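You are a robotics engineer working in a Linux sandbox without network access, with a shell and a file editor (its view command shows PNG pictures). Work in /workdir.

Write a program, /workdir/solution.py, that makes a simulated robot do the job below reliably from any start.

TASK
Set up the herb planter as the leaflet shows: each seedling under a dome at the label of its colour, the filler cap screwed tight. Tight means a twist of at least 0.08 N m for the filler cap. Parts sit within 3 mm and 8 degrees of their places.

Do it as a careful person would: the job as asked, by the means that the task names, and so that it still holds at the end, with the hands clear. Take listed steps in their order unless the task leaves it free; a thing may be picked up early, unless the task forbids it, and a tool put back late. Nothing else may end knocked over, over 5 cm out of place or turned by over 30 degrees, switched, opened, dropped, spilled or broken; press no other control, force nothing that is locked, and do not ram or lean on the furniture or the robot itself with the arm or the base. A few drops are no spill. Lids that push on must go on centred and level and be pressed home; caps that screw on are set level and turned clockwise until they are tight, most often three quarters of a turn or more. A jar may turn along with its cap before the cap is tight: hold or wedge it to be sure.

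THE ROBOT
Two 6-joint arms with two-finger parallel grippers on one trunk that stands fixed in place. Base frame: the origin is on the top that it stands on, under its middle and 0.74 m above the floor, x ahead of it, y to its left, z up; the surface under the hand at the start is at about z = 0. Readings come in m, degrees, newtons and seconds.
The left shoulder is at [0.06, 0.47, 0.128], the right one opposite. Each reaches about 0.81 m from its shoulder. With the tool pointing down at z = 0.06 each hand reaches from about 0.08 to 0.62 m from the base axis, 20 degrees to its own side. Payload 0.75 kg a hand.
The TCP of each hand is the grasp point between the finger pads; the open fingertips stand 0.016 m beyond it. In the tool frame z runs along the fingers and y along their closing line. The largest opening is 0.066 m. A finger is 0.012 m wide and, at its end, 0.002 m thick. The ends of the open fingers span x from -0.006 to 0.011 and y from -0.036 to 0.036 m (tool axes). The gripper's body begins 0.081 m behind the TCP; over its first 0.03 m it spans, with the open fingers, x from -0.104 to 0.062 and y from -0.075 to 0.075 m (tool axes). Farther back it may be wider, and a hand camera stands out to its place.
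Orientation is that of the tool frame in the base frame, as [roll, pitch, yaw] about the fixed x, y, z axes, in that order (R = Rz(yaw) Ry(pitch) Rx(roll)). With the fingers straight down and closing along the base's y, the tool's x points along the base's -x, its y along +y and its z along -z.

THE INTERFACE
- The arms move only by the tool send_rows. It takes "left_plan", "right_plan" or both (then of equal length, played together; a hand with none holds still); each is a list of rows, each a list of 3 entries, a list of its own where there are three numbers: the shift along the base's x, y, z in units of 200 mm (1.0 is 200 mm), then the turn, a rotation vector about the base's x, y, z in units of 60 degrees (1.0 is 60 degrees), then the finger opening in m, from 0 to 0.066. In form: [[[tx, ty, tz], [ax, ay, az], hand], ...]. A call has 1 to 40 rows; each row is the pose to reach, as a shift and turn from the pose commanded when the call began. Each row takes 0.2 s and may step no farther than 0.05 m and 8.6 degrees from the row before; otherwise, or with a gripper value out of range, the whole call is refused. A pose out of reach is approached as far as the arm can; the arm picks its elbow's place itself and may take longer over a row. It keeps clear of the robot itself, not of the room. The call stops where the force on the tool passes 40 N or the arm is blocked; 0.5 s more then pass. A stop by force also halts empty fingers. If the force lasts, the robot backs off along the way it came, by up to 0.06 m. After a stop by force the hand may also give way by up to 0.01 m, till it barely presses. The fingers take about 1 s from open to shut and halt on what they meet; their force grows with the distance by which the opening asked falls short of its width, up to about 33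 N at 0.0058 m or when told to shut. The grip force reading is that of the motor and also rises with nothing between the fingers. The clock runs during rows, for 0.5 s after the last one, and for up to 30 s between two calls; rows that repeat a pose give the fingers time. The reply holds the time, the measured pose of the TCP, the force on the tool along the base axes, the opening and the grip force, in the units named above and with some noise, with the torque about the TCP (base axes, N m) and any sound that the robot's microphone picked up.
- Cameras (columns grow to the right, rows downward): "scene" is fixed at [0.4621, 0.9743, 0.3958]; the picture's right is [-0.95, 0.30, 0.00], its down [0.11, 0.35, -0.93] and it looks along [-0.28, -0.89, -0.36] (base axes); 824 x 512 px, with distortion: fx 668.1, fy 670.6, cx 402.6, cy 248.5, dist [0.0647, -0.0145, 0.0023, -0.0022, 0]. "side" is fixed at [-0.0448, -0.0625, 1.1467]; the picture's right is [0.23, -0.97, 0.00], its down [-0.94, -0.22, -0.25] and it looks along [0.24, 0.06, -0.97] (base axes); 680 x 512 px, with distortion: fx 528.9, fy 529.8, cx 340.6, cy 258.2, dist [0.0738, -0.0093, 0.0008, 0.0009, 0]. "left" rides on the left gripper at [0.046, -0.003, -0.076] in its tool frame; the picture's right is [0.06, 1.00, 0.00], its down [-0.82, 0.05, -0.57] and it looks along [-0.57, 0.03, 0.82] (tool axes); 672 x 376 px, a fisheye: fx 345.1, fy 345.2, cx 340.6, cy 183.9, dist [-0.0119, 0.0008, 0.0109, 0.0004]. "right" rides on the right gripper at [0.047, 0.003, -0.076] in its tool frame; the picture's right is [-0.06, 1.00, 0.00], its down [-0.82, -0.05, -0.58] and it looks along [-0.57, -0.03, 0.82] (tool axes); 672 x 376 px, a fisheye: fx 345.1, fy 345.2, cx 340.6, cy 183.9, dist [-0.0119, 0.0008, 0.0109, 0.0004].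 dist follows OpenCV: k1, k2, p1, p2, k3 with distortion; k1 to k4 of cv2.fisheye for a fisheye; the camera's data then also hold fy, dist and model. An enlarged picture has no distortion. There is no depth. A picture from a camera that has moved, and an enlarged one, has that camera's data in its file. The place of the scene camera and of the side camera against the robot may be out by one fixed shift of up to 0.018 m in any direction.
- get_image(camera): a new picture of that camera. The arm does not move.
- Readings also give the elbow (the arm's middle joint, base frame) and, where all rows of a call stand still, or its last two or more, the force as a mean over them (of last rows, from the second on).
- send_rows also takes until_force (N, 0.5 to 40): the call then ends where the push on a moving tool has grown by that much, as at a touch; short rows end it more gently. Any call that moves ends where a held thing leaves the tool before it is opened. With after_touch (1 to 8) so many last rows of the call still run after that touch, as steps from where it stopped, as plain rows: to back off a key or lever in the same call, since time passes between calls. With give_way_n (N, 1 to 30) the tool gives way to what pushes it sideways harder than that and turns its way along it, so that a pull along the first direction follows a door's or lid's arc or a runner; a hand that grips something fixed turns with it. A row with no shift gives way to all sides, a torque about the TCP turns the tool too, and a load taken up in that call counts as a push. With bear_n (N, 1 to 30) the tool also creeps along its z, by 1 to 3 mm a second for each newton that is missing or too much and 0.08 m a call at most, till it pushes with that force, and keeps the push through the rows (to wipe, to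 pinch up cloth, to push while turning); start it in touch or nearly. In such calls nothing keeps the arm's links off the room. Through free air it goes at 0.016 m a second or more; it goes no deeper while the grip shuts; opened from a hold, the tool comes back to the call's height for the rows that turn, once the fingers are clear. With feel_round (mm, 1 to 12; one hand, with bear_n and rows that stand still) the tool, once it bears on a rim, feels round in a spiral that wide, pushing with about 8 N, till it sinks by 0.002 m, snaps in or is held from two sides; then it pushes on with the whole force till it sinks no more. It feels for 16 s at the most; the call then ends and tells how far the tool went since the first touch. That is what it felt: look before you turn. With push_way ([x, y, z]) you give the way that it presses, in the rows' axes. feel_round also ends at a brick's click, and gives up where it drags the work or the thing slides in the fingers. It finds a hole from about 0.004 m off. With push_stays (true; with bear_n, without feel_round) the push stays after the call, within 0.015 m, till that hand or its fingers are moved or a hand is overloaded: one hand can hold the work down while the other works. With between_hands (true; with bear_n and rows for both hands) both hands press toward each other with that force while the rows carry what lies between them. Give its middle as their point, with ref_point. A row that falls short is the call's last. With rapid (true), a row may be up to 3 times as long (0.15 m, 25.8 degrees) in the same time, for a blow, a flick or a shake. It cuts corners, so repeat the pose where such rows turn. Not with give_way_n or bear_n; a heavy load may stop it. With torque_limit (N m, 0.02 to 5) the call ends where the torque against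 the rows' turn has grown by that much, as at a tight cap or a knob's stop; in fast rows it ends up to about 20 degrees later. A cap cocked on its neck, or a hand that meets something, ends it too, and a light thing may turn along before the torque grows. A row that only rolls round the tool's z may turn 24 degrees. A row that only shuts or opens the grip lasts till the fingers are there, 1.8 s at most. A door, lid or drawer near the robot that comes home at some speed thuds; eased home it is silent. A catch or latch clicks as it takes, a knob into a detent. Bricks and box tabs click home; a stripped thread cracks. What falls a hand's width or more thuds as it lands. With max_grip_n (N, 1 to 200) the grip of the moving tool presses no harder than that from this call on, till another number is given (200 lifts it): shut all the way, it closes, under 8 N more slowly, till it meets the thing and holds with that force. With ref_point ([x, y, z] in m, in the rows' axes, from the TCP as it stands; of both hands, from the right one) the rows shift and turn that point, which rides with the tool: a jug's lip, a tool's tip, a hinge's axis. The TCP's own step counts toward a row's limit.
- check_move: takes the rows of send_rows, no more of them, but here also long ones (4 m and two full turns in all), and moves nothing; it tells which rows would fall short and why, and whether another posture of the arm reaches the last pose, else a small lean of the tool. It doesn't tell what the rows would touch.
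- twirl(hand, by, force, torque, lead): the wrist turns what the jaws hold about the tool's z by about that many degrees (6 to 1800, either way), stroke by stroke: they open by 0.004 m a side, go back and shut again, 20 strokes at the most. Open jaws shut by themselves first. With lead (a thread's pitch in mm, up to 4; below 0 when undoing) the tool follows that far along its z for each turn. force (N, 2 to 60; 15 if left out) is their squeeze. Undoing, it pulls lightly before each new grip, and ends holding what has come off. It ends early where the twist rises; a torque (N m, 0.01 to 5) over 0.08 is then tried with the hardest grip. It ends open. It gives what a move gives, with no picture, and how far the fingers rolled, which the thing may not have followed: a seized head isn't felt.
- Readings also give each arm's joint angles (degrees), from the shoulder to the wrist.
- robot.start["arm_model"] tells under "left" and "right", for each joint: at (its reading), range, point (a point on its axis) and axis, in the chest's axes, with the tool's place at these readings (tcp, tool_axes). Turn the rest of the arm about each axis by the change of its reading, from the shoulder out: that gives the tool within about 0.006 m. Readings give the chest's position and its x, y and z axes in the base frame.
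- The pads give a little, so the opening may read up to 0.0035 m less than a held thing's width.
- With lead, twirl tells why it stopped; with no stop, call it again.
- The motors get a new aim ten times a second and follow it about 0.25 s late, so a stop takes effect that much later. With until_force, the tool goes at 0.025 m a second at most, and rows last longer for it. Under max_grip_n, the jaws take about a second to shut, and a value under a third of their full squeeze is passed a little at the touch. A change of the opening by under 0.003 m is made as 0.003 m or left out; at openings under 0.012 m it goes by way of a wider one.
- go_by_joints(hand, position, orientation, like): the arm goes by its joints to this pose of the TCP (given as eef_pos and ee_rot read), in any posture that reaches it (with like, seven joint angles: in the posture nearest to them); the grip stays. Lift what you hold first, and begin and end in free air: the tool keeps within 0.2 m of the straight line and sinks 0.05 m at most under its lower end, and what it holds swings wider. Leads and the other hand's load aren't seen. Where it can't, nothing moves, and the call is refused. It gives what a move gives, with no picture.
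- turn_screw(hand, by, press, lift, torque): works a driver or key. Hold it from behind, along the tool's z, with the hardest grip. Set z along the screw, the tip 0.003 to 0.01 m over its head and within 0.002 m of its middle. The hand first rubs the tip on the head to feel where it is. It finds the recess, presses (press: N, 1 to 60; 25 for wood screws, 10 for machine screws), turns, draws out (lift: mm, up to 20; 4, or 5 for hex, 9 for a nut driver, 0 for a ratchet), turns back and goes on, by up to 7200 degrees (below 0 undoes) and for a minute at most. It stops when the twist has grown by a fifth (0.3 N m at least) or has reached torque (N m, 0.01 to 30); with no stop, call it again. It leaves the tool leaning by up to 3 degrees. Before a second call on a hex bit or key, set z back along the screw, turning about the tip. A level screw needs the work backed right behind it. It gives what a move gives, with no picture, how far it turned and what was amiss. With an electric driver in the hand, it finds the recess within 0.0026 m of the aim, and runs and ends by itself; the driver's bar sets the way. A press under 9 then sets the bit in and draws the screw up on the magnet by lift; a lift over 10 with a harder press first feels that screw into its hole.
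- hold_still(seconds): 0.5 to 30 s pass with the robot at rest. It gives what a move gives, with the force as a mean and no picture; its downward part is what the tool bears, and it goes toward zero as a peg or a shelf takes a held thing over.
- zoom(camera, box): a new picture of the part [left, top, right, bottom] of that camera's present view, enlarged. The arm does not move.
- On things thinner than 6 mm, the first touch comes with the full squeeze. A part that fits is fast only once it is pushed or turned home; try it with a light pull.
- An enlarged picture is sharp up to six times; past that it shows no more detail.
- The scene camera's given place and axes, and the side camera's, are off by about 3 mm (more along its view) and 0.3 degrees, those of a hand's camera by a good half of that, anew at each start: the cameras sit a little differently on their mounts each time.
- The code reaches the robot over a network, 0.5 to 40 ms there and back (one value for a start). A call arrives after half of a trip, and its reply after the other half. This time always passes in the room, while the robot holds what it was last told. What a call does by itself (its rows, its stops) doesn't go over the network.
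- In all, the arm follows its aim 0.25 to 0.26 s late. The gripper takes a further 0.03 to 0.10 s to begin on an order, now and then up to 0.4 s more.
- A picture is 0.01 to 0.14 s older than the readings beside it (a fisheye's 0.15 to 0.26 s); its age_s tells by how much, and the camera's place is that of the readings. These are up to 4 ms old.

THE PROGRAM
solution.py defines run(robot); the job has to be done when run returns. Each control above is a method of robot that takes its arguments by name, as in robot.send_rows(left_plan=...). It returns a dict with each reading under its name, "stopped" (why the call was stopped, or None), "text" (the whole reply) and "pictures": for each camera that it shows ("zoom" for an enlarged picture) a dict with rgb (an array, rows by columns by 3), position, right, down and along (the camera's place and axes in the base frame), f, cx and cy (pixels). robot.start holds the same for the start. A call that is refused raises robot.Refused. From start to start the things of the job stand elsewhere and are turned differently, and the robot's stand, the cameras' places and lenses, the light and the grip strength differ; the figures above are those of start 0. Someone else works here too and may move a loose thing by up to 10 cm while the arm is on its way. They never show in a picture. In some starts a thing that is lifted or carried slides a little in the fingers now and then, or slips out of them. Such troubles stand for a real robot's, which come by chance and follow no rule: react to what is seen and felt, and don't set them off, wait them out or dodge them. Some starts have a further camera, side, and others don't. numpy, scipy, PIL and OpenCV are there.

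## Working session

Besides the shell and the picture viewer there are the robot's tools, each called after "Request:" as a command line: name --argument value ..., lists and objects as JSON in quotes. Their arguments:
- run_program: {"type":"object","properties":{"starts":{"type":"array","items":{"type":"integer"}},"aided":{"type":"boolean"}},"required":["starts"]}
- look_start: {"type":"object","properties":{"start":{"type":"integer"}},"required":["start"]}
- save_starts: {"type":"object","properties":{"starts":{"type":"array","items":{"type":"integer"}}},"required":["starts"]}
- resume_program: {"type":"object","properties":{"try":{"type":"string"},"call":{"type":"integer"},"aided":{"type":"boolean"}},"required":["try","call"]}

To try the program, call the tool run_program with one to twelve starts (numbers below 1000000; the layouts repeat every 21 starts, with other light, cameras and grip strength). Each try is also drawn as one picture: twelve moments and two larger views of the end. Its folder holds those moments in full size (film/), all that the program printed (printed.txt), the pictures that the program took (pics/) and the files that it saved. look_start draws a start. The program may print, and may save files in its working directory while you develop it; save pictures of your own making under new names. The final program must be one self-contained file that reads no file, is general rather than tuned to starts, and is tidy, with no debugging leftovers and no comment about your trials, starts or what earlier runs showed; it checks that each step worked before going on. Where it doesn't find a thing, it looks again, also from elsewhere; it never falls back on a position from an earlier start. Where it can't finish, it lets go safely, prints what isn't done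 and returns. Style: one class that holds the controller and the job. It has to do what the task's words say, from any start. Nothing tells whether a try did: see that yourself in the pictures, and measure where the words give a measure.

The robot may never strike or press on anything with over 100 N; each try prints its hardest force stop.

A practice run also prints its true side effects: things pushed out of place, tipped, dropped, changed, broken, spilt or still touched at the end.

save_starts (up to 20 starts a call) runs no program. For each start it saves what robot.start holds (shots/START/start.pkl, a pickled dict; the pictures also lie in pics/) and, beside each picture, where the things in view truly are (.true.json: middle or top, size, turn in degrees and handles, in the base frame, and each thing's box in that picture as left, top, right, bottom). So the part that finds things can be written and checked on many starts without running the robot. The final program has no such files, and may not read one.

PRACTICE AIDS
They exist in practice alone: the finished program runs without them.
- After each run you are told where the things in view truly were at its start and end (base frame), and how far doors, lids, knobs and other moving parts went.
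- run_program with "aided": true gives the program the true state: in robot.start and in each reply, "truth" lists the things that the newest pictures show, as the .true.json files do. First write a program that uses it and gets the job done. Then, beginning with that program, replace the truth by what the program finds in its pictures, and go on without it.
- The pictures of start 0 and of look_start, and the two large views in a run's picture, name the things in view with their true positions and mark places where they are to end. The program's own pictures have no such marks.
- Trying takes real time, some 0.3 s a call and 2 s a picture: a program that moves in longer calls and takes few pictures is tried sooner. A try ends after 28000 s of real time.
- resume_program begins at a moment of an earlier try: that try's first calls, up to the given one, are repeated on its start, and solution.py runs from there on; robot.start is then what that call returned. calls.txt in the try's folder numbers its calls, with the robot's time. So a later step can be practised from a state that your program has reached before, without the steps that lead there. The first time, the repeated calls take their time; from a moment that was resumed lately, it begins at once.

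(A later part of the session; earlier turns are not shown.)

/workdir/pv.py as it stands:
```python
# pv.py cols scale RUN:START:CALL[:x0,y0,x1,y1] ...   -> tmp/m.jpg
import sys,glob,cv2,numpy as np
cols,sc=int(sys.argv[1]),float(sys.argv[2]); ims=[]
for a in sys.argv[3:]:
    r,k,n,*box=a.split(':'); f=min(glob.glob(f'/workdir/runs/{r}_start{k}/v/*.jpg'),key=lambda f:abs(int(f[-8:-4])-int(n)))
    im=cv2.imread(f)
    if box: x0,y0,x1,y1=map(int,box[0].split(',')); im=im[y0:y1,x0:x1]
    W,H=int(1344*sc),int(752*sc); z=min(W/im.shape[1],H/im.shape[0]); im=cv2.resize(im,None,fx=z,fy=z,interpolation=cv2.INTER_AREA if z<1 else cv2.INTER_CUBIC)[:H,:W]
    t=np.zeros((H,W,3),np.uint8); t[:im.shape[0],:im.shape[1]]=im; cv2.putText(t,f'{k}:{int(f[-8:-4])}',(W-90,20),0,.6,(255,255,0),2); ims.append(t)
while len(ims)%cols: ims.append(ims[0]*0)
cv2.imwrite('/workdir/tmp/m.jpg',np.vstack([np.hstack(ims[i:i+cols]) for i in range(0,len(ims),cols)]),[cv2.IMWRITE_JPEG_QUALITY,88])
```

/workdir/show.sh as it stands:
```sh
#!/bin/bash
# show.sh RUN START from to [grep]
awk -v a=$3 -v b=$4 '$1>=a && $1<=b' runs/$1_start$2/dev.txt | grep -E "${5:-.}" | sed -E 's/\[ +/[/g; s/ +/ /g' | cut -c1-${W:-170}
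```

Request:
run_program --starts '[142,143,144,145,146,147,148,149,150,151,152,153]'

```text
start 142: the program ran to its end; ended at 1283 s after 512 calls; force stops 0; side effects: none; picture: runs/037_start142/film.png
truly, at the start (base frame, m): planter tank middle [0.226, -0.092, 0.035], turned -99.0 degrees; level float middle [0.38, -0.319, 0.045], turned -91.0 degrees; planter deck middle [0.404, -0.066, 0.021], turned -91.0 degrees; planting cup middle [0.077, 0.139, 0.024], turned -36.0 degrees; basil seedling middle [0.363, 0.161, 0.044], turned -92.0 degrees; seedling dome middle [0.219, -0.303, 0.035], turned -90.0 degrees; planting cup middle [0.271, 0.159, 0.024], turned -7.0 degrees; shiso seedling middle [0.184, 0.286, 0.04], turned -133.0 degrees; seedling dome middle [0.299, -0.395, 0.035], turned -91.0 degrees; planting cup middle [0.208, 0.388, 0.024], turned -83.0 degrees; chive seedling middle [0.365, 0.236, 0.044], turned -22.0 degrees; seedling dome middle [0.217, -0.438, 0.035], turned 70.0 degrees; lamp post middle [0.416, -0.468, 0.084], turned -102.0 degrees; lamp hood middle [0.515, 0.259, 0.015], turned -90.0 degrees; filler cap middle [0.435, -0.343, 0.008], turned -133.0 degrees; seedling holder middle [0.365, 0.236, 0.012], turned -92.0 degrees
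truly, at the end (base frame, m): planter tank middle [0.226, -0.093, 0.035], turned -99.0 degrees; level float middle [0.246, -0.221, 0.053], turned -70.0 degrees; planter deck middle [0.226, -0.093, 0.085], turned -99.0 degrees; planting cup middle [0.215, -0.091, 0.066], turned 180.0 degrees; basil seedling middle [0.227, -0.007, 0.086], turned -115.0 degrees; seedling dome middle [0.227, -0.007, 0.116], turned -69.0 degrees; planting cup middle [0.201, -0.175, 0.066], turned -70.0 degrees; shiso seedling middle [0.216, -0.09, 0.086], turned 52.0 degrees; seedling dome middle [0.201, -0.175, 0.116], turned -40.0 degrees; planting cup middle [0.227, -0.007, 0.066], turned -121.0 degrees; chive seedling middle [0.201, -0.174, 0.086], turned -91.0 degrees; seedling dome middle [0.215, -0.089, 0.116], turned 121.0 degrees; lamp post middle [0.268, -0.1, 0.159], turned -99.0 degrees; lamp hood middle [0.237, -0.095, 0.228], turned -99.0 degrees; filler cap middle [0.286, 0.025, 0.086], turned -53.0 degrees; post holder middle [0.415, -0.468, 0.014], turned -102.0 degrees
The planter is set up.
calls 512 real 1245

start 143: the program ran to its end; ended at 1045 s after 350 calls; force stops 0; side effects: none; picture: runs/037_start143/film.png
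truly, at the start (base frame, m): planter tank middle [0.22, 0.012, 0.035], turned -104.0 degrees; level float middle [0.439, -0.321, 0.045], turned 82.0 degrees; planter deck middle [0.414, -0.058, 0.021], turned 95.0 degrees; planting cup middle [0.246, 0.225, 0.024], turned -74.0 degrees; basil seedling middle [0.36, 0.249, 0.044], turned -90.0 degrees; seedling dome middle [0.283, -0.231, 0.035], turned -91.0 degrees; planting cup middle [0.153, 0.23, 0.024], turned 154.0 degrees; shiso seedling middle [0.302, 0.476, 0.04], turned 12.0 degrees; seedling dome middle [0.215, -0.31, 0.035], turned -174.0 degrees; planting cup middle [0.209, 0.405, 0.024], turned 3.0 degrees; chive seedling middle [0.279, 0.319, 0.04], turned 136.0 degrees; seedling dome middle [0.281, -0.48, 0.035], turned 112.0 degrees; lamp post middle [0.376, -0.42, 0.084], turned -91.0 degrees; lamp hood middle [0.459, 0.379, 0.015], turned 89.0 degrees; filler cap middle [0.367, -0.266, 0.008], turned -57.0 degrees; seedling holder middle [0.36, 0.324, 0.012], turned -90.0 degrees
truly, at the end (base frame, m): planter tank middle [0.221, 0.011, 0.035], turned -105.0 degrees; level float middle [0.227, -0.12, 0.053], turned 127.0 degrees; planter deck middle [0.22, 0.01, 0.085], turned -105.0 degrees; planting cup middle [0.209, 0.013, 0.066], turned -74.0 degrees; basil seedling middle [0.232, 0.097, 0.086], turned -106.0 degrees; seedling dome middle [0.283, -0.231, 0.035], turned -91.0 degrees; planting cup middle [0.187, -0.069, 0.066], turned -57.0 degrees; shiso seedling middle [0.302, 0.476, 0.04], turned 12.0 degrees; seedling dome middle [0.215, -0.31, 0.035], turned -174.0 degrees; planting cup middle [0.231, 0.096, 0.066], turned -38.0 degrees; chive seedling middle [0.279, 0.319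, 0.04], turned 136.0 degrees; seedling dome middle [0.281, -0.48, 0.035], turned 112.0 degrees; lamp post middle [0.376, -0.42, 0.084], turned -91.0 degrees; lamp hood middle [0.459, 0.379, 0.015], turned 89.0 degrees; filler cap middle [0.292, 0.121, 0.086], turned -41.0 degrees; post holder middle [0.376, -0.42, 0.014], turned -91.0 degrees
the left arm was stopped: stopped in row 26 (left hand): the held thing left the tool; the commanded pose is now the measured one
the green cannot be found
Not done: green, purple, yellow, dome 1, dome 2, dome 3, post, hood
calls 350 real 1092

start 144: the program ran to its end; ended at 1397 s after 528 calls; force stops 0; side effects: none; picture: runs/037_start144/film.png
truly, at the start (base frame, m): planter tank middle [0.23, -0.057, 0.035], turned 87.0 degrees; level float middle [0.366, -0.37, 0.045], turned 85.0 degrees; planter deck middle [0.429, -0.061, 0.021], turned -93.0 degrees; planting cup middle [0.07, 0.181, 0.024], turned 74.0 degrees; basil seedling middle [0.361, 0.17, 0.044], turned -90.0 degrees; seedling dome middle [0.067, -0.264, 0.035], turned -23.0 degrees; planting cup middle [0.205, 0.15, 0.024], turned -89.0 degrees; shiso seedling middle [0.27, 0.307, 0.04], turned -101.0 degrees; seedling dome middle [0.237, -0.428, 0.035], turned -16.0 degrees; planting cup middle [0.346, 0.423, 0.024], turned -145.0 degrees; chive seedling middle [0.361, 0.245, 0.044], turned -20.0 degrees; seedling dome middle [0.199, -0.601, 0.035], turned 67.0 degrees; lamp post middle [0.385, -0.469, 0.084], turned -67.0 degrees; lamp hood middle [0.459, 0.265, 0.015], turned -90.0 degrees; filler cap middle [0.18, -0.253, 0.008], turned -22.0 degrees; seedling holder middle [0.361, 0.245, 0.012], turned -90.0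 degrees
truly, at the end (base frame, m): planter tank middle [0.231, -0.056, 0.035], turned 87.0 degrees; level float middle [0.2, 0.07, 0.053], turned -74.0 degrees; planter deck middle [0.232, -0.057, 0.085], turned 87.0 degrees; planting cup middle [0.248, 0.028, 0.066], turned 101.0 degrees; basil seedling middle [0.24, -0.143, 0.086], turned 11.0 degrees; seedling dome middle [0.248, 0.029, 0.116], turned 108.0 degrees; planting cup middle [0.244, -0.057, 0.066], turned 42.0 degrees; shiso seedling middle [0.244, -0.057, 0.086], turned 15.0 degrees; seedling dome middle [0.243, -0.057, 0.116], turned -168.0 degrees; planting cup middle [0.239, -0.143, 0.066], turned -58.0 degrees; chive seedling middle [0.248, 0.027, 0.086], turned -50.0 degrees; seedling dome middle [0.239, -0.142, 0.116], turned 153.0 degrees; lamp post middle [0.189, -0.054, 0.159], turned 87.0 degrees; lamp hood middle [0.221, -0.055, 0.228], turned 87.0 degrees; filler cap middle [0.183, -0.18, 0.086], turned 170.0 degrees; post holder middle [0.385, -0.469, 0.014], turned -67.0 degrees
the cup 2 is not where it was
the right arm was stopped: stopped in row 36 (right hand): the held thing left the tool; the commanded pose is now the measured one
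The planter is set up.
calls 528 real 1387

start 145: the program ran to its end; ended at 1366 s after 529 calls; force stops 0; side effects: none; picture: runs/037_start145/film.png
truly, at the start (base frame, m): planter tank middle [0.231, -0.072, 0.035], turned -86.0 degrees; level float middle [0.275, -0.259, 0.045], turned -52.0 degrees; planter deck middle [0.423, -0.078, 0.021], turned -85.0 degrees; planting cup middle [0.169, 0.157, 0.024], turned 124.0 degrees; basil seedling middle [0.264, 0.141, 0.04], turned -91.0 degrees; seedling dome middle [0.079, -0.265, 0.035], turned 8.0 degrees; planting cup middle [0.308, 0.383, 0.024], turned 107.0 degrees; shiso seedling middle [0.36, 0.299, 0.044], turned -55.0 degrees; seedling dome middle [0.251, -0.33, 0.035], turned 10.0 degrees; planting cup middle [0.23, 0.254, 0.024], turned -137.0 degrees; chive seedling middle [0.36, 0.224, 0.044], turned -20.0 degrees; seedling dome middle [0.282, -0.438, 0.035], turned -135.0 degrees; lamp post middle [0.481, -0.451, 0.084], turned -123.0 degrees; lamp hood middle [0.523, 0.287, 0.015], turned -132.0 degrees; filler cap middle [0.48, -0.279, 0.008], turned 76.0 degrees; seedling holder middle [0.36, 0.224, 0.012], turned -90.0 degrees
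truly, at the end (base frame, m): planter tank middle [0.232, -0.072, 0.035], turned -86.0 degrees; level float middle [0.28, -0.194, 0.053], turned -48.0 degrees; planter deck middle [0.233, -0.073, 0.085], turned -86.0 degrees; planting cup middle [0.227, -0.159, 0.066], turned -29.0 degrees; basil seedling middle [0.216, 0.011, 0.086], turned -102.0 degrees; seedling dome middle [0.221, -0.076, 0.116], turned -18.0 degrees; planting cup middle [0.216, 0.011, 0.066], turned 51.0 degrees; shiso seedling middle [0.222, -0.074, 0.086], turned 59.0 degrees; seedling dome middle [0.216, 0.012, 0.116], turned -91.0 degrees; planting cup middle [0.221, -0.075, 0.066], turned 45.0 degrees; chive seedling middle [0.227, -0.16, 0.086], turned 104.0 degrees; seedling dome middle [0.227, -0.159, 0.116], turned -86.0 degrees; lamp post middle [0.275, -0.071, 0.159], turned -86.0 degrees; lamp hood middle [0.244, -0.073, 0.227], turned -86.0 degrees; filler cap middle [0.266, 0.055, 0.086], turned 126.0 degrees; post holder middle [0.481, -0.451, 0.014], turned -123.0 degrees
The planter is set up.
calls 529 real 1352

start 146: the program ran to its end; ended at 1474 s after 577 calls; force stops 0; side effects: none; picture: runs/037_start146/film.png
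truly, at the start (base frame, m): planter tank middle [0.28, 0.009, 0.035], turned -90.0 degrees; level float middle [0.2, -0.372, 0.045], turned 33.0 degrees; planter deck middle [0.442, 0.016, 0.021], turned -84.0 degrees; planting cup middle [0.118, 0.221, 0.024], turned 16.0 degrees; basil seedling middle [0.325, 0.262, 0.044], turned -88.0 degrees; seedling dome middle [0.352, -0.216, 0.035], turned 135.0 degrees; planting cup middle [0.285, 0.507, 0.024], turned -116.0 degrees; shiso seedling middle [0.074, 0.323, 0.04], turned 156.0 degrees; seedling dome middle [0.152, -0.267, 0.035], turned -124.0 degrees; planting cup middle [0.222, 0.327, 0.024], turned 23.0 degrees; chive seedling middle [0.322, 0.337, 0.044], turned -18.0 degrees; seedling dome middle [0.312, -0.43, 0.035], turned -117.0 degrees; lamp post middle [0.351, -0.324, 0.084], turned -73.0 degrees; lamp hood middle [0.451, 0.396, 0.015], turned -77.0 degrees; filler cap middle [0.504, -0.184, 0.008], turned -87.0 degrees; post holder middle [0.351, -0.324, 0.014], turned -73.0 degrees
truly, at the end (base frame, m): planter tank middle [0.281, 0.008, 0.035], turned -90.0 degrees; level float middle [0.32, -0.115, 0.053], turned 69.0 degrees; planter deck middle [0.281, 0.008, 0.085], turned -90.0 degrees; planting cup middle [0.27, 0.007, 0.066], turned 45.0 degrees; basil seedling middle [0.271, 0.093, 0.086], turned -104.0 degrees; seedling dome middle [0.27, 0.094, 0.116], turned 0.0 degrees; planting cup middle [0.269, -0.077, 0.066], turned -25.0 degrees; shiso seedling middle [0.269, 0.007, 0.086], turned 80.0 degrees; seedling dome middle [0.27, 0.007, 0.116], turned 25.0 degrees; planting cup middle [0.27, 0.094, 0.066], turned 7.0 degrees; chive seedling middle [0.271, -0.076, 0.086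], turned 104.0 degrees; seedling dome middle [0.27, -0.077, 0.116], turned -74.0 degrees; lamp post middle [0.323, 0.008, 0.159], turned 90.0 degrees; lamp hood middle [0.292, 0.008, 0.227], turned -90.0 degrees; filler cap middle [0.323, 0.134, 0.086], turned 138.0 degrees; seedling holder middle [0.322, 0.337, 0.012], turned -88.0 degrees
the left arm was stopped: stopped in row 8 (left hand): the held thing left the tool; the commanded pose is now the measured one
The planter is set up.
calls 577 real 1432

start 147: the program ran to its end; ended at 1311 s after 519 calls; force stops 0; side effects: none; picture: runs/037_start147/film.png
truly, at the start (base frame, m): planter tank middle [0.218, 0.074, 0.035], turned -94.0 degrees; level float middle [0.525, -0.233, 0.045], turned 39.0 degrees; planter deck middle [0.384, 0.065, 0.021], turned -91.0 degrees; planting cup middle [0.071, 0.277, 0.024], turned -131.0 degrees; basil seedling middle [0.31, 0.299, 0.044], turned -90.0 degrees; seedling dome middle [0.275, -0.158, 0.035], turned -106.0 degrees; planting cup middle [0.178, 0.311, 0.024], turned 155.0 degrees; shiso seedling middle [0.328, 0.536, 0.04], turned -144.0 degrees; seedling dome middle [0.171, -0.136, 0.035], turned -81.0 degrees; planting cup middle [0.217, 0.411, 0.024], turned 12.0 degrees; chive seedling middle [0.31, 0.45, 0.044], turned -136.0 degrees; seedling dome middle [0.051, -0.32, 0.035], turned -74.0 degrees; lamp post middle [0.289, -0.376, 0.084], turned -126.0 degrees; lamp hood middle [0.423, 0.374, 0.015], turned -91.0 degrees; filler cap middle [0.367, -0.197, 0.008], turned -136.0 degrees; post holder middle [0.289, -0.376, 0.014], turned -126.0 degrees
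truly, at the end (base frame, m): planter tank middle [0.22, 0.073, 0.035], turned -94.0 degrees; level float middle [0.25, -0.053, 0.053], turned -130.0 degrees; planter deck middle [0.22, 0.073, 0.085], turned -95.0 degrees; planting cup middle [0.202, -0.011, 0.066], turned -51.0 degrees; basil seedling middle [0.216, 0.157, 0.086], turned -124.0 degrees; seedling dome middle [0.203, -0.011, 0.116], turned -95.0 degrees; planting cup middle [0.215, 0.157, 0.066], turned 134.0 degrees; shiso seedling middle [0.209, 0.072, 0.086], turned 137.0 degrees; seedling dome middle [0.216, 0.157, 0.116], turned 91.0 degrees; planting cup middle [0.208, 0.073, 0.066], turned -7.0 degrees; chive seedling middle [0.202, -0.012, 0.086], turned 146.0 degrees; seedling dome middle [0.207, 0.072, 0.116], turned 117.0 degrees; lamp post middle [0.262, 0.069, 0.159], turned 85.0 degrees; lamp hood middle [0.231, 0.072, 0.227], turned -95.0 degrees; filler cap middle [0.271, 0.195, 0.086], turned -11.0 degrees; post holder middle [0.288, -0.377, 0.014], turned -126.0 degrees
the left arm was stopped: stopped in row 10 (left hand): the held thing left the tool; the commanded pose is now the measured one
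the hood is not where it was
The planter is set up.
calls 519 real 1285

start 148: the program ran to its end; ended at 1500 s after 546 calls; force stops 0; side effects: none; picture: runs/037_start148/film.png
truly, at the start (base frame, m): planter tank middle [0.254, 0.05, 0.035], turned -86.0 degrees; level float middle [0.135, -0.069, 0.045], turned -35.0 degrees; planter deck middle [0.438, 0.067, 0.021], turned -85.0 degrees; planting cup middle [0.178, 0.299, 0.024], turned -86.0 degrees; basil seedling middle [0.368, 0.281, 0.044], turned -96.0 degrees; seedling dome middle [0.3, -0.162, 0.035], turned -3.0 degrees; planting cup middle [0.264, 0.344, 0.024], turned 24.0 degrees; shiso seedling middle [0.388, 0.513, 0.04], turned 109.0 degrees; seedling dome middle [0.227, -0.258, 0.035], turned -90.0 degrees; planting cup middle [0.306, 0.55, 0.024], turned -101.0 degrees; chive seedling middle [0.375, 0.356, 0.044], turned -26.0 degrees; seedling dome middle [0.238, -0.388, 0.035], turned 39.0 degrees; lamp post middle [0.464, -0.325, 0.084], turned -116.0 degrees; lamp hood middle [0.513, 0.475, 0.015], turned -86.0 degrees; filler cap middle [0.468, -0.24, 0.008], turned 89.0 degrees; post holder middle [0.464, -0.325, 0.014], turned -116.0 degrees
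truly, at the end (base frame, m): planter tank middle [0.254, 0.05, 0.035], turned -86.0 degrees; level float middle [0.303, -0.072, 0.053], turned -51.0 degrees; planter deck middle [0.254, 0.05, 0.085], turned -86.0 degrees; planting cup middle [0.248, -0.036, 0.066], turned 129.0 degrees; basil seedling middle [0.235, 0.132, 0.086], turned -139.0 degrees; seedling dome middle [0.248, -0.036, 0.116], turned 16.0 degrees; planting cup middle [0.242, 0.048, 0.066], turned 23.0 degrees; shiso seedling middle [0.242, 0.048, 0.086], turned 38.0 degrees; seedling dome middle [0.242, 0.048, 0.116], turned 139.0 degrees; planting cup middle [0.235, 0.133, 0.066], turned 49.0 degrees; chive seedling middle [0.248, -0.037, 0.086], turned 149.0 degrees; seedling dome middle [0.235, 0.132, 0.116], turned 10.0 degrees; lamp post middle [0.296, 0.053, 0.159], turned -86.0 degrees; lamp hood middle [0.265, 0.051, 0.228], turned -86.0 degrees; filler cap middle [0.286, 0.178, 0.086], turned -12.0 degrees; seedling holder middle [0.375, 0.356, 0.012], turned -96.0 degrees
the tank is not where it was
the left arm was stopped: stopped in row 8 (left hand): the held thing left the tool; the commanded pose is now the measured one
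the dome 1 is not where it was
The planter is set up.
calls 546 real 1407

start 149: the program ran to its end; ended at 1511 s after 534 calls; force stops 0; side effects: none; picture: runs/037_start149/film.png
truly, at the start (base frame, m): planter tank middle [0.185, 0.01, 0.035], turned -90.0 degrees; level float middle [0.503, -0.29, 0.045], turned 100.0 degrees; planter deck middle [0.424, -0.035, 0.021], turned -80.0 degrees; planting cup middle [0.27, 0.453, 0.024], turned -95.0 degrees; basil seedling middle [0.366, 0.168, 0.04], turned -104.0 degrees; seedling dome middle [0.248, -0.188, 0.035], turned -87.0 degrees; planting cup middle [0.079, 0.306, 0.024], turned 133.0 degrees; shiso seedling middle [0.372, 0.392, 0.044], turned -50.0 degrees; seedling dome middle [0.211, -0.274, 0.035], turned -5.0 degrees; planting cup middle [0.17, 0.292, 0.024], turned -84.0 degrees; chive seedling middle [0.378, 0.317, 0.044], turned -15.0 degrees; seedling dome middle [0.147, -0.355, 0.035], turned 49.0 degrees; lamp post middle [0.33, -0.413, 0.084], turned -123.0 degrees; lamp hood middle [0.518, 0.417, 0.015], turned -88.0 degrees; filler cap middle [0.35, -0.25, 0.008], turned -124.0 degrees; post holder middle [0.33, -0.413, 0.014], turned -123.0 degrees
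truly, at the end (base frame, m): planter tank middle [0.185, 0.01, 0.035], turned -90.0 degrees; level float middle [0.222, -0.153, 0.045], turned 126.0 degrees; planter deck middle [0.379, -0.056, 0.021], turned -105.0 degrees; planting cup middle [0.27, 0.453, 0.024], turned -95.0 degrees; basil seedling middle [0.366, 0.168, 0.04], turned -104.0 degrees; seedling dome middle [0.239, -0.192, 0.035], turned -95.0 degrees; planting cup middle [0.079, 0.306, 0.024], turned 133.0 degrees; shiso seedling middle [0.372, 0.392, 0.044], turned -50.0 degrees; seedling dome middle [0.211, -0.274, 0.035], turned -5.0 degrees; planting cup middle [0.17, 0.292, 0.024], turned -84.0 degrees; chive seedling middle [0.378, 0.317, 0.044], turned -15.0 degrees; seedling dome middle [0.147, -0.355, 0.035], turned 49.0 degrees; lamp post middle [0.33, -0.413, 0.084], turned -123.0 degrees; lamp hood middle [0.518, 0.417, 0.015], turned -88.0 degrees; filler cap middle [0.35, -0.25, 0.008], turned -124.0 degrees; post holder middle [0.33, -0.413, 0.014], turned -123.0 degrees
the deck does not go home
Not done: deck, cap, cup 1, cup 2, cup 3, green, purple, yellow, dome 1, dome 2, dome 3, post, hood
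calls 534 real 1551

start 150: the program ran to its end; ended at 1264 s after 483 calls; force stops 0; side effects: none; picture: runs/037_start150/film.png
truly, at the start (base frame, m): planter tank middle [0.284, -0.068, 0.035], turned -93.0 degrees; level float middle [0.435, -0.293, 0.045], turned 37.0 degrees; planter deck middle [0.45, -0.05, 0.021], turned -92.0 degrees; planting cup middle [0.089, 0.112, 0.024], turned 129.0 degrees; basil seedling middle [0.174, 0.103, 0.04], turned 98.0 degrees; seedling dome middle [0.114, -0.246, 0.035], turned 17.0 degrees; planting cup middle [0.223, 0.18, 0.024], turned -98.0 degrees; shiso seedling middle [0.339, 0.363, 0.044], turned -50.0 degrees; seedling dome middle [0.248, -0.347, 0.035], turned 170.0 degrees; planting cup middle [0.214, 0.391, 0.024], turned 125.0 degrees; chive seedling middle [0.346, 0.288, 0.044], turned -15.0 degrees; seedling dome middle [0.22, -0.463, 0.035], turned 149.0 degrees; lamp post middle [0.449, -0.389, 0.084], turned -74.0 degrees; lamp hood middle [0.561, 0.314, 0.015], turned 2.0 degrees; filler cap middle [0.352, -0.32, 0.008], turned 59.0 degrees; seedling holder middle [0.346, 0.288, 0.012], turned -85.0 degrees
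truly, at the end (base frame, m): planter tank middle [0.283, -0.068, 0.035], turned -93.0 degrees; level float middle [0.317, -0.193, 0.053], turned 20.0 degrees; planter deck middle [0.283, -0.067, 0.085], turned -93.0 degrees; planting cup middle [0.268, -0.15, 0.066], turned -107.0 degrees; basil seedling middle [0.276, 0.017, 0.086], turned 110.0 degrees; seedling dome middle [0.268, -0.15, 0.116], turned -1.0 degrees; planting cup middle [0.272, -0.067, 0.066], turned 94.0 degrees; shiso seedling middle [0.271, -0.068, 0.086], turned 114.0 degrees; seedling dome middle [0.276, 0.02, 0.116], turned 59.0 degrees; planting cup middle [0.275, 0.019, 0.066], turned 93.0 degrees; chive seedling middle [0.267, -0.149, 0.086], turned 102.0 degrees; seedling dome middle [0.272, -0.067, 0.116], turned -151.0 degrees; lamp post middle [0.325, -0.07, 0.159], turned 87.0 degrees; lamp hood middle [0.294, -0.068, 0.228], turned -93.0 degrees; filler cap middle [0.33, 0.057, 0.086], turned 103.0 degrees; seedling holder middle [0.346, 0.288, 0.012], turned -85.0 degrees
the right arm was stopped: stopped in row 39 (right hand): the held thing left the tool; the commanded pose is now the measured one
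The planter is set up.
calls 483 real 1216

start 151: the program ran to its end; ended at 1143 s after 461 calls; force stops 0; side effects: none; picture: runs/037_start151/film.png
truly, at the start (base frame, m): planter tank middle [0.175, -0.021, 0.035], turned 106.0 degrees; level float middle [0.447, -0.395, 0.045], turned -35.0 degrees; planter deck middle [0.401, -0.071, 0.021], turned -87.0 degrees; planting cup middle [0.117, 0.22, 0.024], turned -64.0 degrees; basil seedling middle [0.338, 0.149, 0.044], turned -93.0 degrees; seedling dome middle [0.215, -0.247, 0.035], turned 33.0 degrees; planting cup middle [0.155, 0.361, 0.024], turned 86.0 degrees; shiso seedling middle [0.445, 0.328, 0.04], turned 164.0 degrees; seedling dome middle [0.303, -0.311, 0.035], turned 84.0 degrees; planting cup middle [0.227, 0.275, 0.024], turned -76.0 degrees; chive seedling middle [0.342, 0.224, 0.044], turned -23.0 degrees; seedling dome middle [0.208, -0.373, 0.035], turned 152.0 degrees; lamp post middle [0.341, -0.514, 0.084], turned -55.0 degrees; lamp hood middle [0.567, 0.302, 0.015], turned 85.0 degrees; filler cap middle [0.384, -0.385, 0.008], turned -162.0 degrees; seedling holder middle [0.342, 0.224, 0.012], turned -93.0 degrees
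truly, at the end (base frame, m): planter tank middle [0.175, -0.022, 0.035], turned 106.0 degrees; level float middle [0.103, 0.087, 0.053], turned -124.0 degrees; planter deck middle [0.176, -0.021, 0.085], turned 106.0 degrees; planting cup middle [0.188, -0.017, 0.066], turned -107.0 degrees; basil seedling middle [0.212, -0.102, 0.086], turned 29.0 degrees; seedling dome middle [0.188, -0.017, 0.116], turned 49.0 degrees; planting cup middle [0.164, 0.064, 0.066], turned 60.0 degrees; shiso seedling middle [0.188, -0.018, 0.086], turned 106.0 degrees; seedling dome middle [0.163, 0.064, 0.116], turned -19.0 degrees; planting cup middle [0.211, -0.1, 0.066], turned 90.0 degrees; chive seedling middle [0.164, 0.063, 0.086], turned -50.0 degrees; seedling dome middle [0.211, -0.1, 0.116], turned -161.0 degrees; lamp post middle [0.135, -0.033, 0.159], turned 106.0 degrees; lamp hood middle [0.166, -0.024, 0.228], turned 106.0 degrees; filler cap middle [0.172, -0.153, 0.086], turned 86.0 degrees; post holder middle [0.341, -0.514, 0.014], turned -55.0 degrees
The planter is set up.
calls 461 real 1147

start 152: the program ran to its end; ended at 1191 s after 469 calls; force stops 0; side effects: none; picture: runs/037_start152/film.png
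truly, at the start (base frame, m): planter tank middle [0.207, 0.088, 0.035], turned -83.0 degrees; level float middle [0.288, -0.206, 0.045], turned -47.0 degrees; planter deck middle [0.41, -0.026, 0.021], turned -97.0 degrees; planting cup middle [0.101, 0.309, 0.024], turned -108.0 degrees; basil seedling middle [0.325, 0.326, 0.044], turned -87.0 degrees; seedling dome middle [0.169, -0.218, 0.035], turned -4.0 degrees; planting cup middle [0.23, 0.369, 0.024], turned -111.0 degrees; shiso seedling middle [0.317, 0.476, 0.044], turned -52.0 degrees; seedling dome middle [0.059, -0.323, 0.035], turned 33.0 degrees; planting cup middle [0.21, 0.525, 0.024], turned -58.0 degrees; chive seedling middle [0.321, 0.401, 0.044], turned -17.0 degrees; seedling dome middle [0.289, -0.347, 0.035], turned 88.0 degrees; lamp post middle [0.394, -0.319, 0.084], turned -103.0 degrees; lamp hood middle [0.434, 0.285, 0.015], turned -96.0 degrees; filler cap middle [0.25, -0.13, 0.008], turned -165.0 degrees; post holder middle [0.394, -0.319, 0.014], turned -103.0 degrees
truly, at the end (base frame, m): planter tank middle [0.208, 0.085, 0.035], turned -83.0 degrees; level float middle [0.261, -0.033, 0.053], turned -26.0 degrees; planter deck middle [0.208, 0.085, 0.085], turned -84.0 degrees; planting cup middle [0.206, -0.001, 0.066], turned -61.0 degrees; basil seedling middle [0.188, 0.167, 0.086], turned -126.0 degrees; seedling dome middle [0.206, -0.001, 0.116], turned 2.0 degrees; planting cup middle [0.188, 0.168, 0.066], turned -149.0 degrees; shiso seedling middle [0.198, 0.083, 0.086], turned -118.0 degrees; seedling dome middle [0.198, 0.084, 0.116], turned 174.0 degrees; planting cup middle [0.197, 0.084, 0.066], turned -98.0 degrees; chive seedling middle [0.206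, -0.001, 0.086], turned -71.0 degrees; seedling dome middle [0.188, 0.169, 0.116], turned -116.0 degrees; lamp post middle [0.25, 0.089, 0.159], turned 96.0 degrees; lamp hood middle [0.219, 0.086, 0.228], turned -84.0 degrees; filler cap middle [0.235, 0.214, 0.086], turned -68.0 degrees; seedling holder middle [0.321, 0.401, 0.012], turned -87.0 degrees
The planter is set up.
calls 469 real 1186

start 153: the program ran to its end; ended at 1310 s after 499 calls; force stops 0; side effects: none; picture: runs/037_start153/film.png
truly, at the start (base frame, m): planter tank middle [0.26, 0.03, 0.035], turned -83.0 degrees; level float middle [0.418, -0.129, 0.045], turned 155.0 degrees; planter deck middle [0.432, 0.066, 0.021], turned -87.0 degrees; planting cup middle [0.209, 0.294, 0.024], turned 22.0 degrees; basil seedling middle [0.337, 0.303, 0.044], turned -90.0 degrees; seedling dome middle [0.305, -0.201, 0.035], turned 1.0 degrees; planting cup middle [0.086, 0.339, 0.024], turned 105.0 degrees; shiso seedling middle [0.418, 0.549, 0.04], turned 53.0 degrees; seedling dome middle [0.049, -0.125, 0.035], turned -95.0 degrees; planting cup middle [0.271, 0.554, 0.024], turned 92.0 degrees; chive seedling middle [0.337, 0.378, 0.044], turned -20.0 degrees; seedling dome middle [0.281, -0.303, 0.035], turned 166.0 degrees; lamp post middle [0.392, -0.332, 0.084], turned -76.0 degrees; lamp hood middle [0.544, 0.384, 0.015], turned -11.0 degrees; filler cap middle [0.445, -0.22, 0.008], turned -3.0 degrees; seedling holder middle [0.337, 0.378, 0.012], turned -90.0 degrees
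truly, at the end (base frame, m): planter tank middle [0.26, 0.029, 0.035], turned -84.0 degrees; level float middle [0.314, -0.09, 0.053], turned 161.0 degrees; planter deck middle [0.261, 0.028, 0.085], turned -84.0 degrees; planting cup middle [0.24, 0.112, 0.066], turned -2.0 degrees; basil seedling middle [0.24, 0.111, 0.086], turned -129.0 degrees; seedling dome middle [0.258, -0.058, 0.116], turned 21.0 degrees; planting cup middle [0.249, 0.027, 0.066], turned 156.0 degrees; shiso seedling middle [0.25, 0.027, 0.086], turned -31.0 degrees; seedling dome middle [0.249, 0.027, 0.116], turned 105.0 degrees; planting cup middle [0.258, -0.058, 0.066], turned -143.0 degrees; chive seedling middle [0.259, -0.059, 0.086], turned 75.0 degrees; seedling dome middle [0.241, 0.111, 0.116], turned 6.0 degrees; lamp post middle [0.302, 0.033, 0.159], turned 96.0 degrees; lamp hood middle [0.271, 0.03, 0.228], turned -84.0 degrees; filler cap middle [0.288, 0.158, 0.086], turned -93.0 degrees; seedling holder middle [0.337, 0.378, 0.012], turned -90.0 degrees
The planter is set up.
calls 499 real 1263
```

```bash
cd /workdir; W=170 ./show.sh 037 149 0 110 "tank|sleeve|TROUBLE|OVER|DONE|lower|= float" | head -90
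```

```text
 15 58 90 tank True sh 1.00 len 49 shown 0.54 chi 2.5 d [0.94 5.98 -0.41] [-0.12 0.05 0.44] 
 15 58 90 FOUND tank [193.21 -34.59 -0.03] 
 17 66 108 tank True sh 0.90 len 38 shown 0.36 chi 0.2 d [-0.21 0.51 0.09] [-0.00 0.00 0.04] 
 26 105 171 tank False sh 0.23 len 16 shown 0.25 chi 0.7 d [0.38 1.08 0.15] [0.04 0.10 -0.21] 
 28 110 176 tank True sh 0.90 len 132 shown 0.67 chi 7.9 d [-5.95 1.67 -0.98] [-0.11 0.41 -0.26] 
 30 116 184 tank False sh 0.54 len 68 shown 0.45 chi 0.2 d [-0.02 -0.15 0.17] [0.05 -0.16 0.05] 
 32 121 190 tank False sh 0.21 len 49 shown 0.30 chi 0.2 d [0.03 0.23 0.01] [-0.04 -0.01 0.03] 
 36 136 215 tank True sh 0.72 len 43 shown 0.59 chi 8.0 d [3.42 2.49 1.75] [0.02 -0.05 0.04] 
 38 142 225 tank True sh 0.71 len 56 shown 0.57 chi 7.4 d [3.40 -0.71 1.16] [0.04 -0.27 0.11] 
 44 166 248 = tank table [188.57 -34.37 -0.14] yaw 89.6 
 44 166 248 = float table [506.85 -293.84 -0.01] yaw -0.0 
 44 166 248 MISSING ['cup 3', 'dome 3', 'sleeve', 'post']
 54 197 273 tank True sh 0.77 len 37 shown 0.33 chi 0.8 d [0.65 -0.28 0.65] [-0.08 -0.03 0.18] 
 56 205 279 tank True sh 0.75 len 43 shown 0.43 chi 6.9 d [2.26 0.32 1.94] [0.05 0.01 0.24] 
 60 219 298 tank False sh 0.40 len 83 shown 0.57 chi 2.1 d [0.18 -0.29 -0.95] [-0.01 -0.19 0.02] 
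 62 227 306 tank False sh 0.13 len 62 shown 0.50 chi 0.0 d [-0.00 -0.01 0.00] [0.00 0.00 0.01] 
 69 250 329 tank True sh 0.87 len 56 shown 0.35 chi 1.2 d [0.02 -0.08 0.47] [0.11 -0.25 -0.05] 
 71 260 337 tank False sh 0.37 len 41 shown 0.27 chi 0.4 d [0.03 0.29 0.18] [0.01 0.00 0.01] 
 93 331 394 tank True sh 0.72 len 34 shown 0.33 chi 0.4 d [0.25 -0.38 0.26] [-0.06 -0.00 0.12] 
 95 338 400 tank True sh 0.70 len 39 shown 0.41 chi 8.7 d [2.52 -0.17 2.17] [-0.07 0.09 0.22] 
 99 352 411 tank False sh 0.38 len 84 shown 0.57 chi 2.5 d [0.13 -0.08 -1.12] [-0.07 -0.11 0.05] 
 101 357 418 tank False sh 0.12 len 85 shown 0.62 chi 0.6 d [-0.02 0.23 -0.38] [0.01 0.12 -0.10] 
 103 365 424 tank True sh 0.71 len 22 shown 0.16 chi 0.6 d [-0.01 -0.33 -0.18] [0.01 0.00 0.01] 
 109 388 443 tank True sh 0.91 len 57 shown 0.35 chi 0.5 d [0.22 0.17 0.37] [0.02 -0.15 -0.03] 
```

```bash
cd /workdir && W=170 ./show.sh 037 143 262 300 "green|TROUBLE|DROPPED|FALLEN|look" | head -60
```

```text
 262 750 797 look left tcp [157.10 223.72 86.86]
 265 754 801 look left tcp [155.18 224.33 69.76]
 271 773 820 look left tcp [187.80 -64.92 149.29]
 273 776 827 look left tcp [189.12 -65.29 121.77]
 283 790 843 look left tcp [189.91 -63.17 126.67]
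 283 790 845 STATE before green 283
 283 790 846 PLAN green left lean 0 w 38 z 51 cost 0.0 None
 286 803 853 look left tcp [364.06 244.89 123.32]
 286 803 853 green True sh 0.79 len 44 shown 0.81 chi 0.7 d [-0.12 0.45 -0.09] [-0.02 0.02 0.00] 
 289 807 857 look left tcp [364.32 244.62 104.11]
 289 807 858 green True sh 0.71 len 51 shown 0.82 chi 0.1 d [-0.11 0.02 0.07] [0.03 0.12 0.00] 
 293 821 869 TROUBLE the left arm was stopped: stopped in row 26 (left hand): the held thing left the tool; the commanded pose is now the measured one
 294 824 871 DROPPED green [232.60 92.62 186.80]
 294 824 871 DROPPED to cup 1
 297 831 876 look left tcp [168.17 97.04 289.51]
 297 831 876 FALLEN? green
 299 842 889 look left tcp [325.51 190.08 346.29]
 299 842 889 FALLEN? green
```

```bash
cd /workdir && python3 pv.py 2 0.6 037:149:15 037:149:28 037:149:60 037:149:101 037:143:297 037:143:299; W=170 ./show.sh 037 149 110 170 "tank|sleeve|TROUBLE|OVER|DONE|lower|= float" | head -50
```

```text
 111 396 449 tank False sh 0.35 len 41 shown 0.27 chi 0.1 d [0.03 0.14 0.07] [-0.00 0.02 -0.09] 
 135 477 514 tank True sh 0.76 len 37 shown 0.34 chi 0.6 d [-0.49 -0.33 -0.37] [-0.00 -0.02 0.09] 
 137 484 519 tank True sh 0.75 len 43 shown 0.42 chi 3.8 d [1.47 0.22 1.27] [-0.09 0.06 0.20] 
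 142 504 533 tank False sh 0.10 len 92 shown 0.70 chi 0.1 d [0.01 -0.09 -0.23] [-0.03 0.02 -0.05] 
 145 519 543 tank False sh 0.07 len 18 shown 0.39 chi 1.3 d [-0.00 0.35 -0.14] [-0.09 -0.02 -0.06] 
 145 519 543 sleeve [np.float32(-0.0075371335), np.float32(0.02596251)]
 148 532 552 tank False sh 0.55 len 69 shown 0.46 chi 2.3 d [0.50 0.35 0.69] [0.05 -0.25 -0.07] 
 151 544 559 tank True sh 0.73 len 85 shown 0.59 chi 6.4 d [1.92 0.03 -0.63] [-0.04 -0.12 0.03] 
 151 544 559 sleeve [np.float32(-0.13077627), np.float32(0.094506964)]
 154 556 569 tank False sh 0.31 len 110 shown 0.96 chi 4.2 d [1.17 0.46 0.41] [-0.24 -0.17 -0.11] 
 157 569 577 tank False sh 0.51 len 37 shown 0.34 chi 4.3 d [1.79 -0.10 0.09] [-0.07 -0.08 -0.09] 
 157 569 577 sleeve [np.float32(-0.052317664), np.float32(0.12339187)]
```

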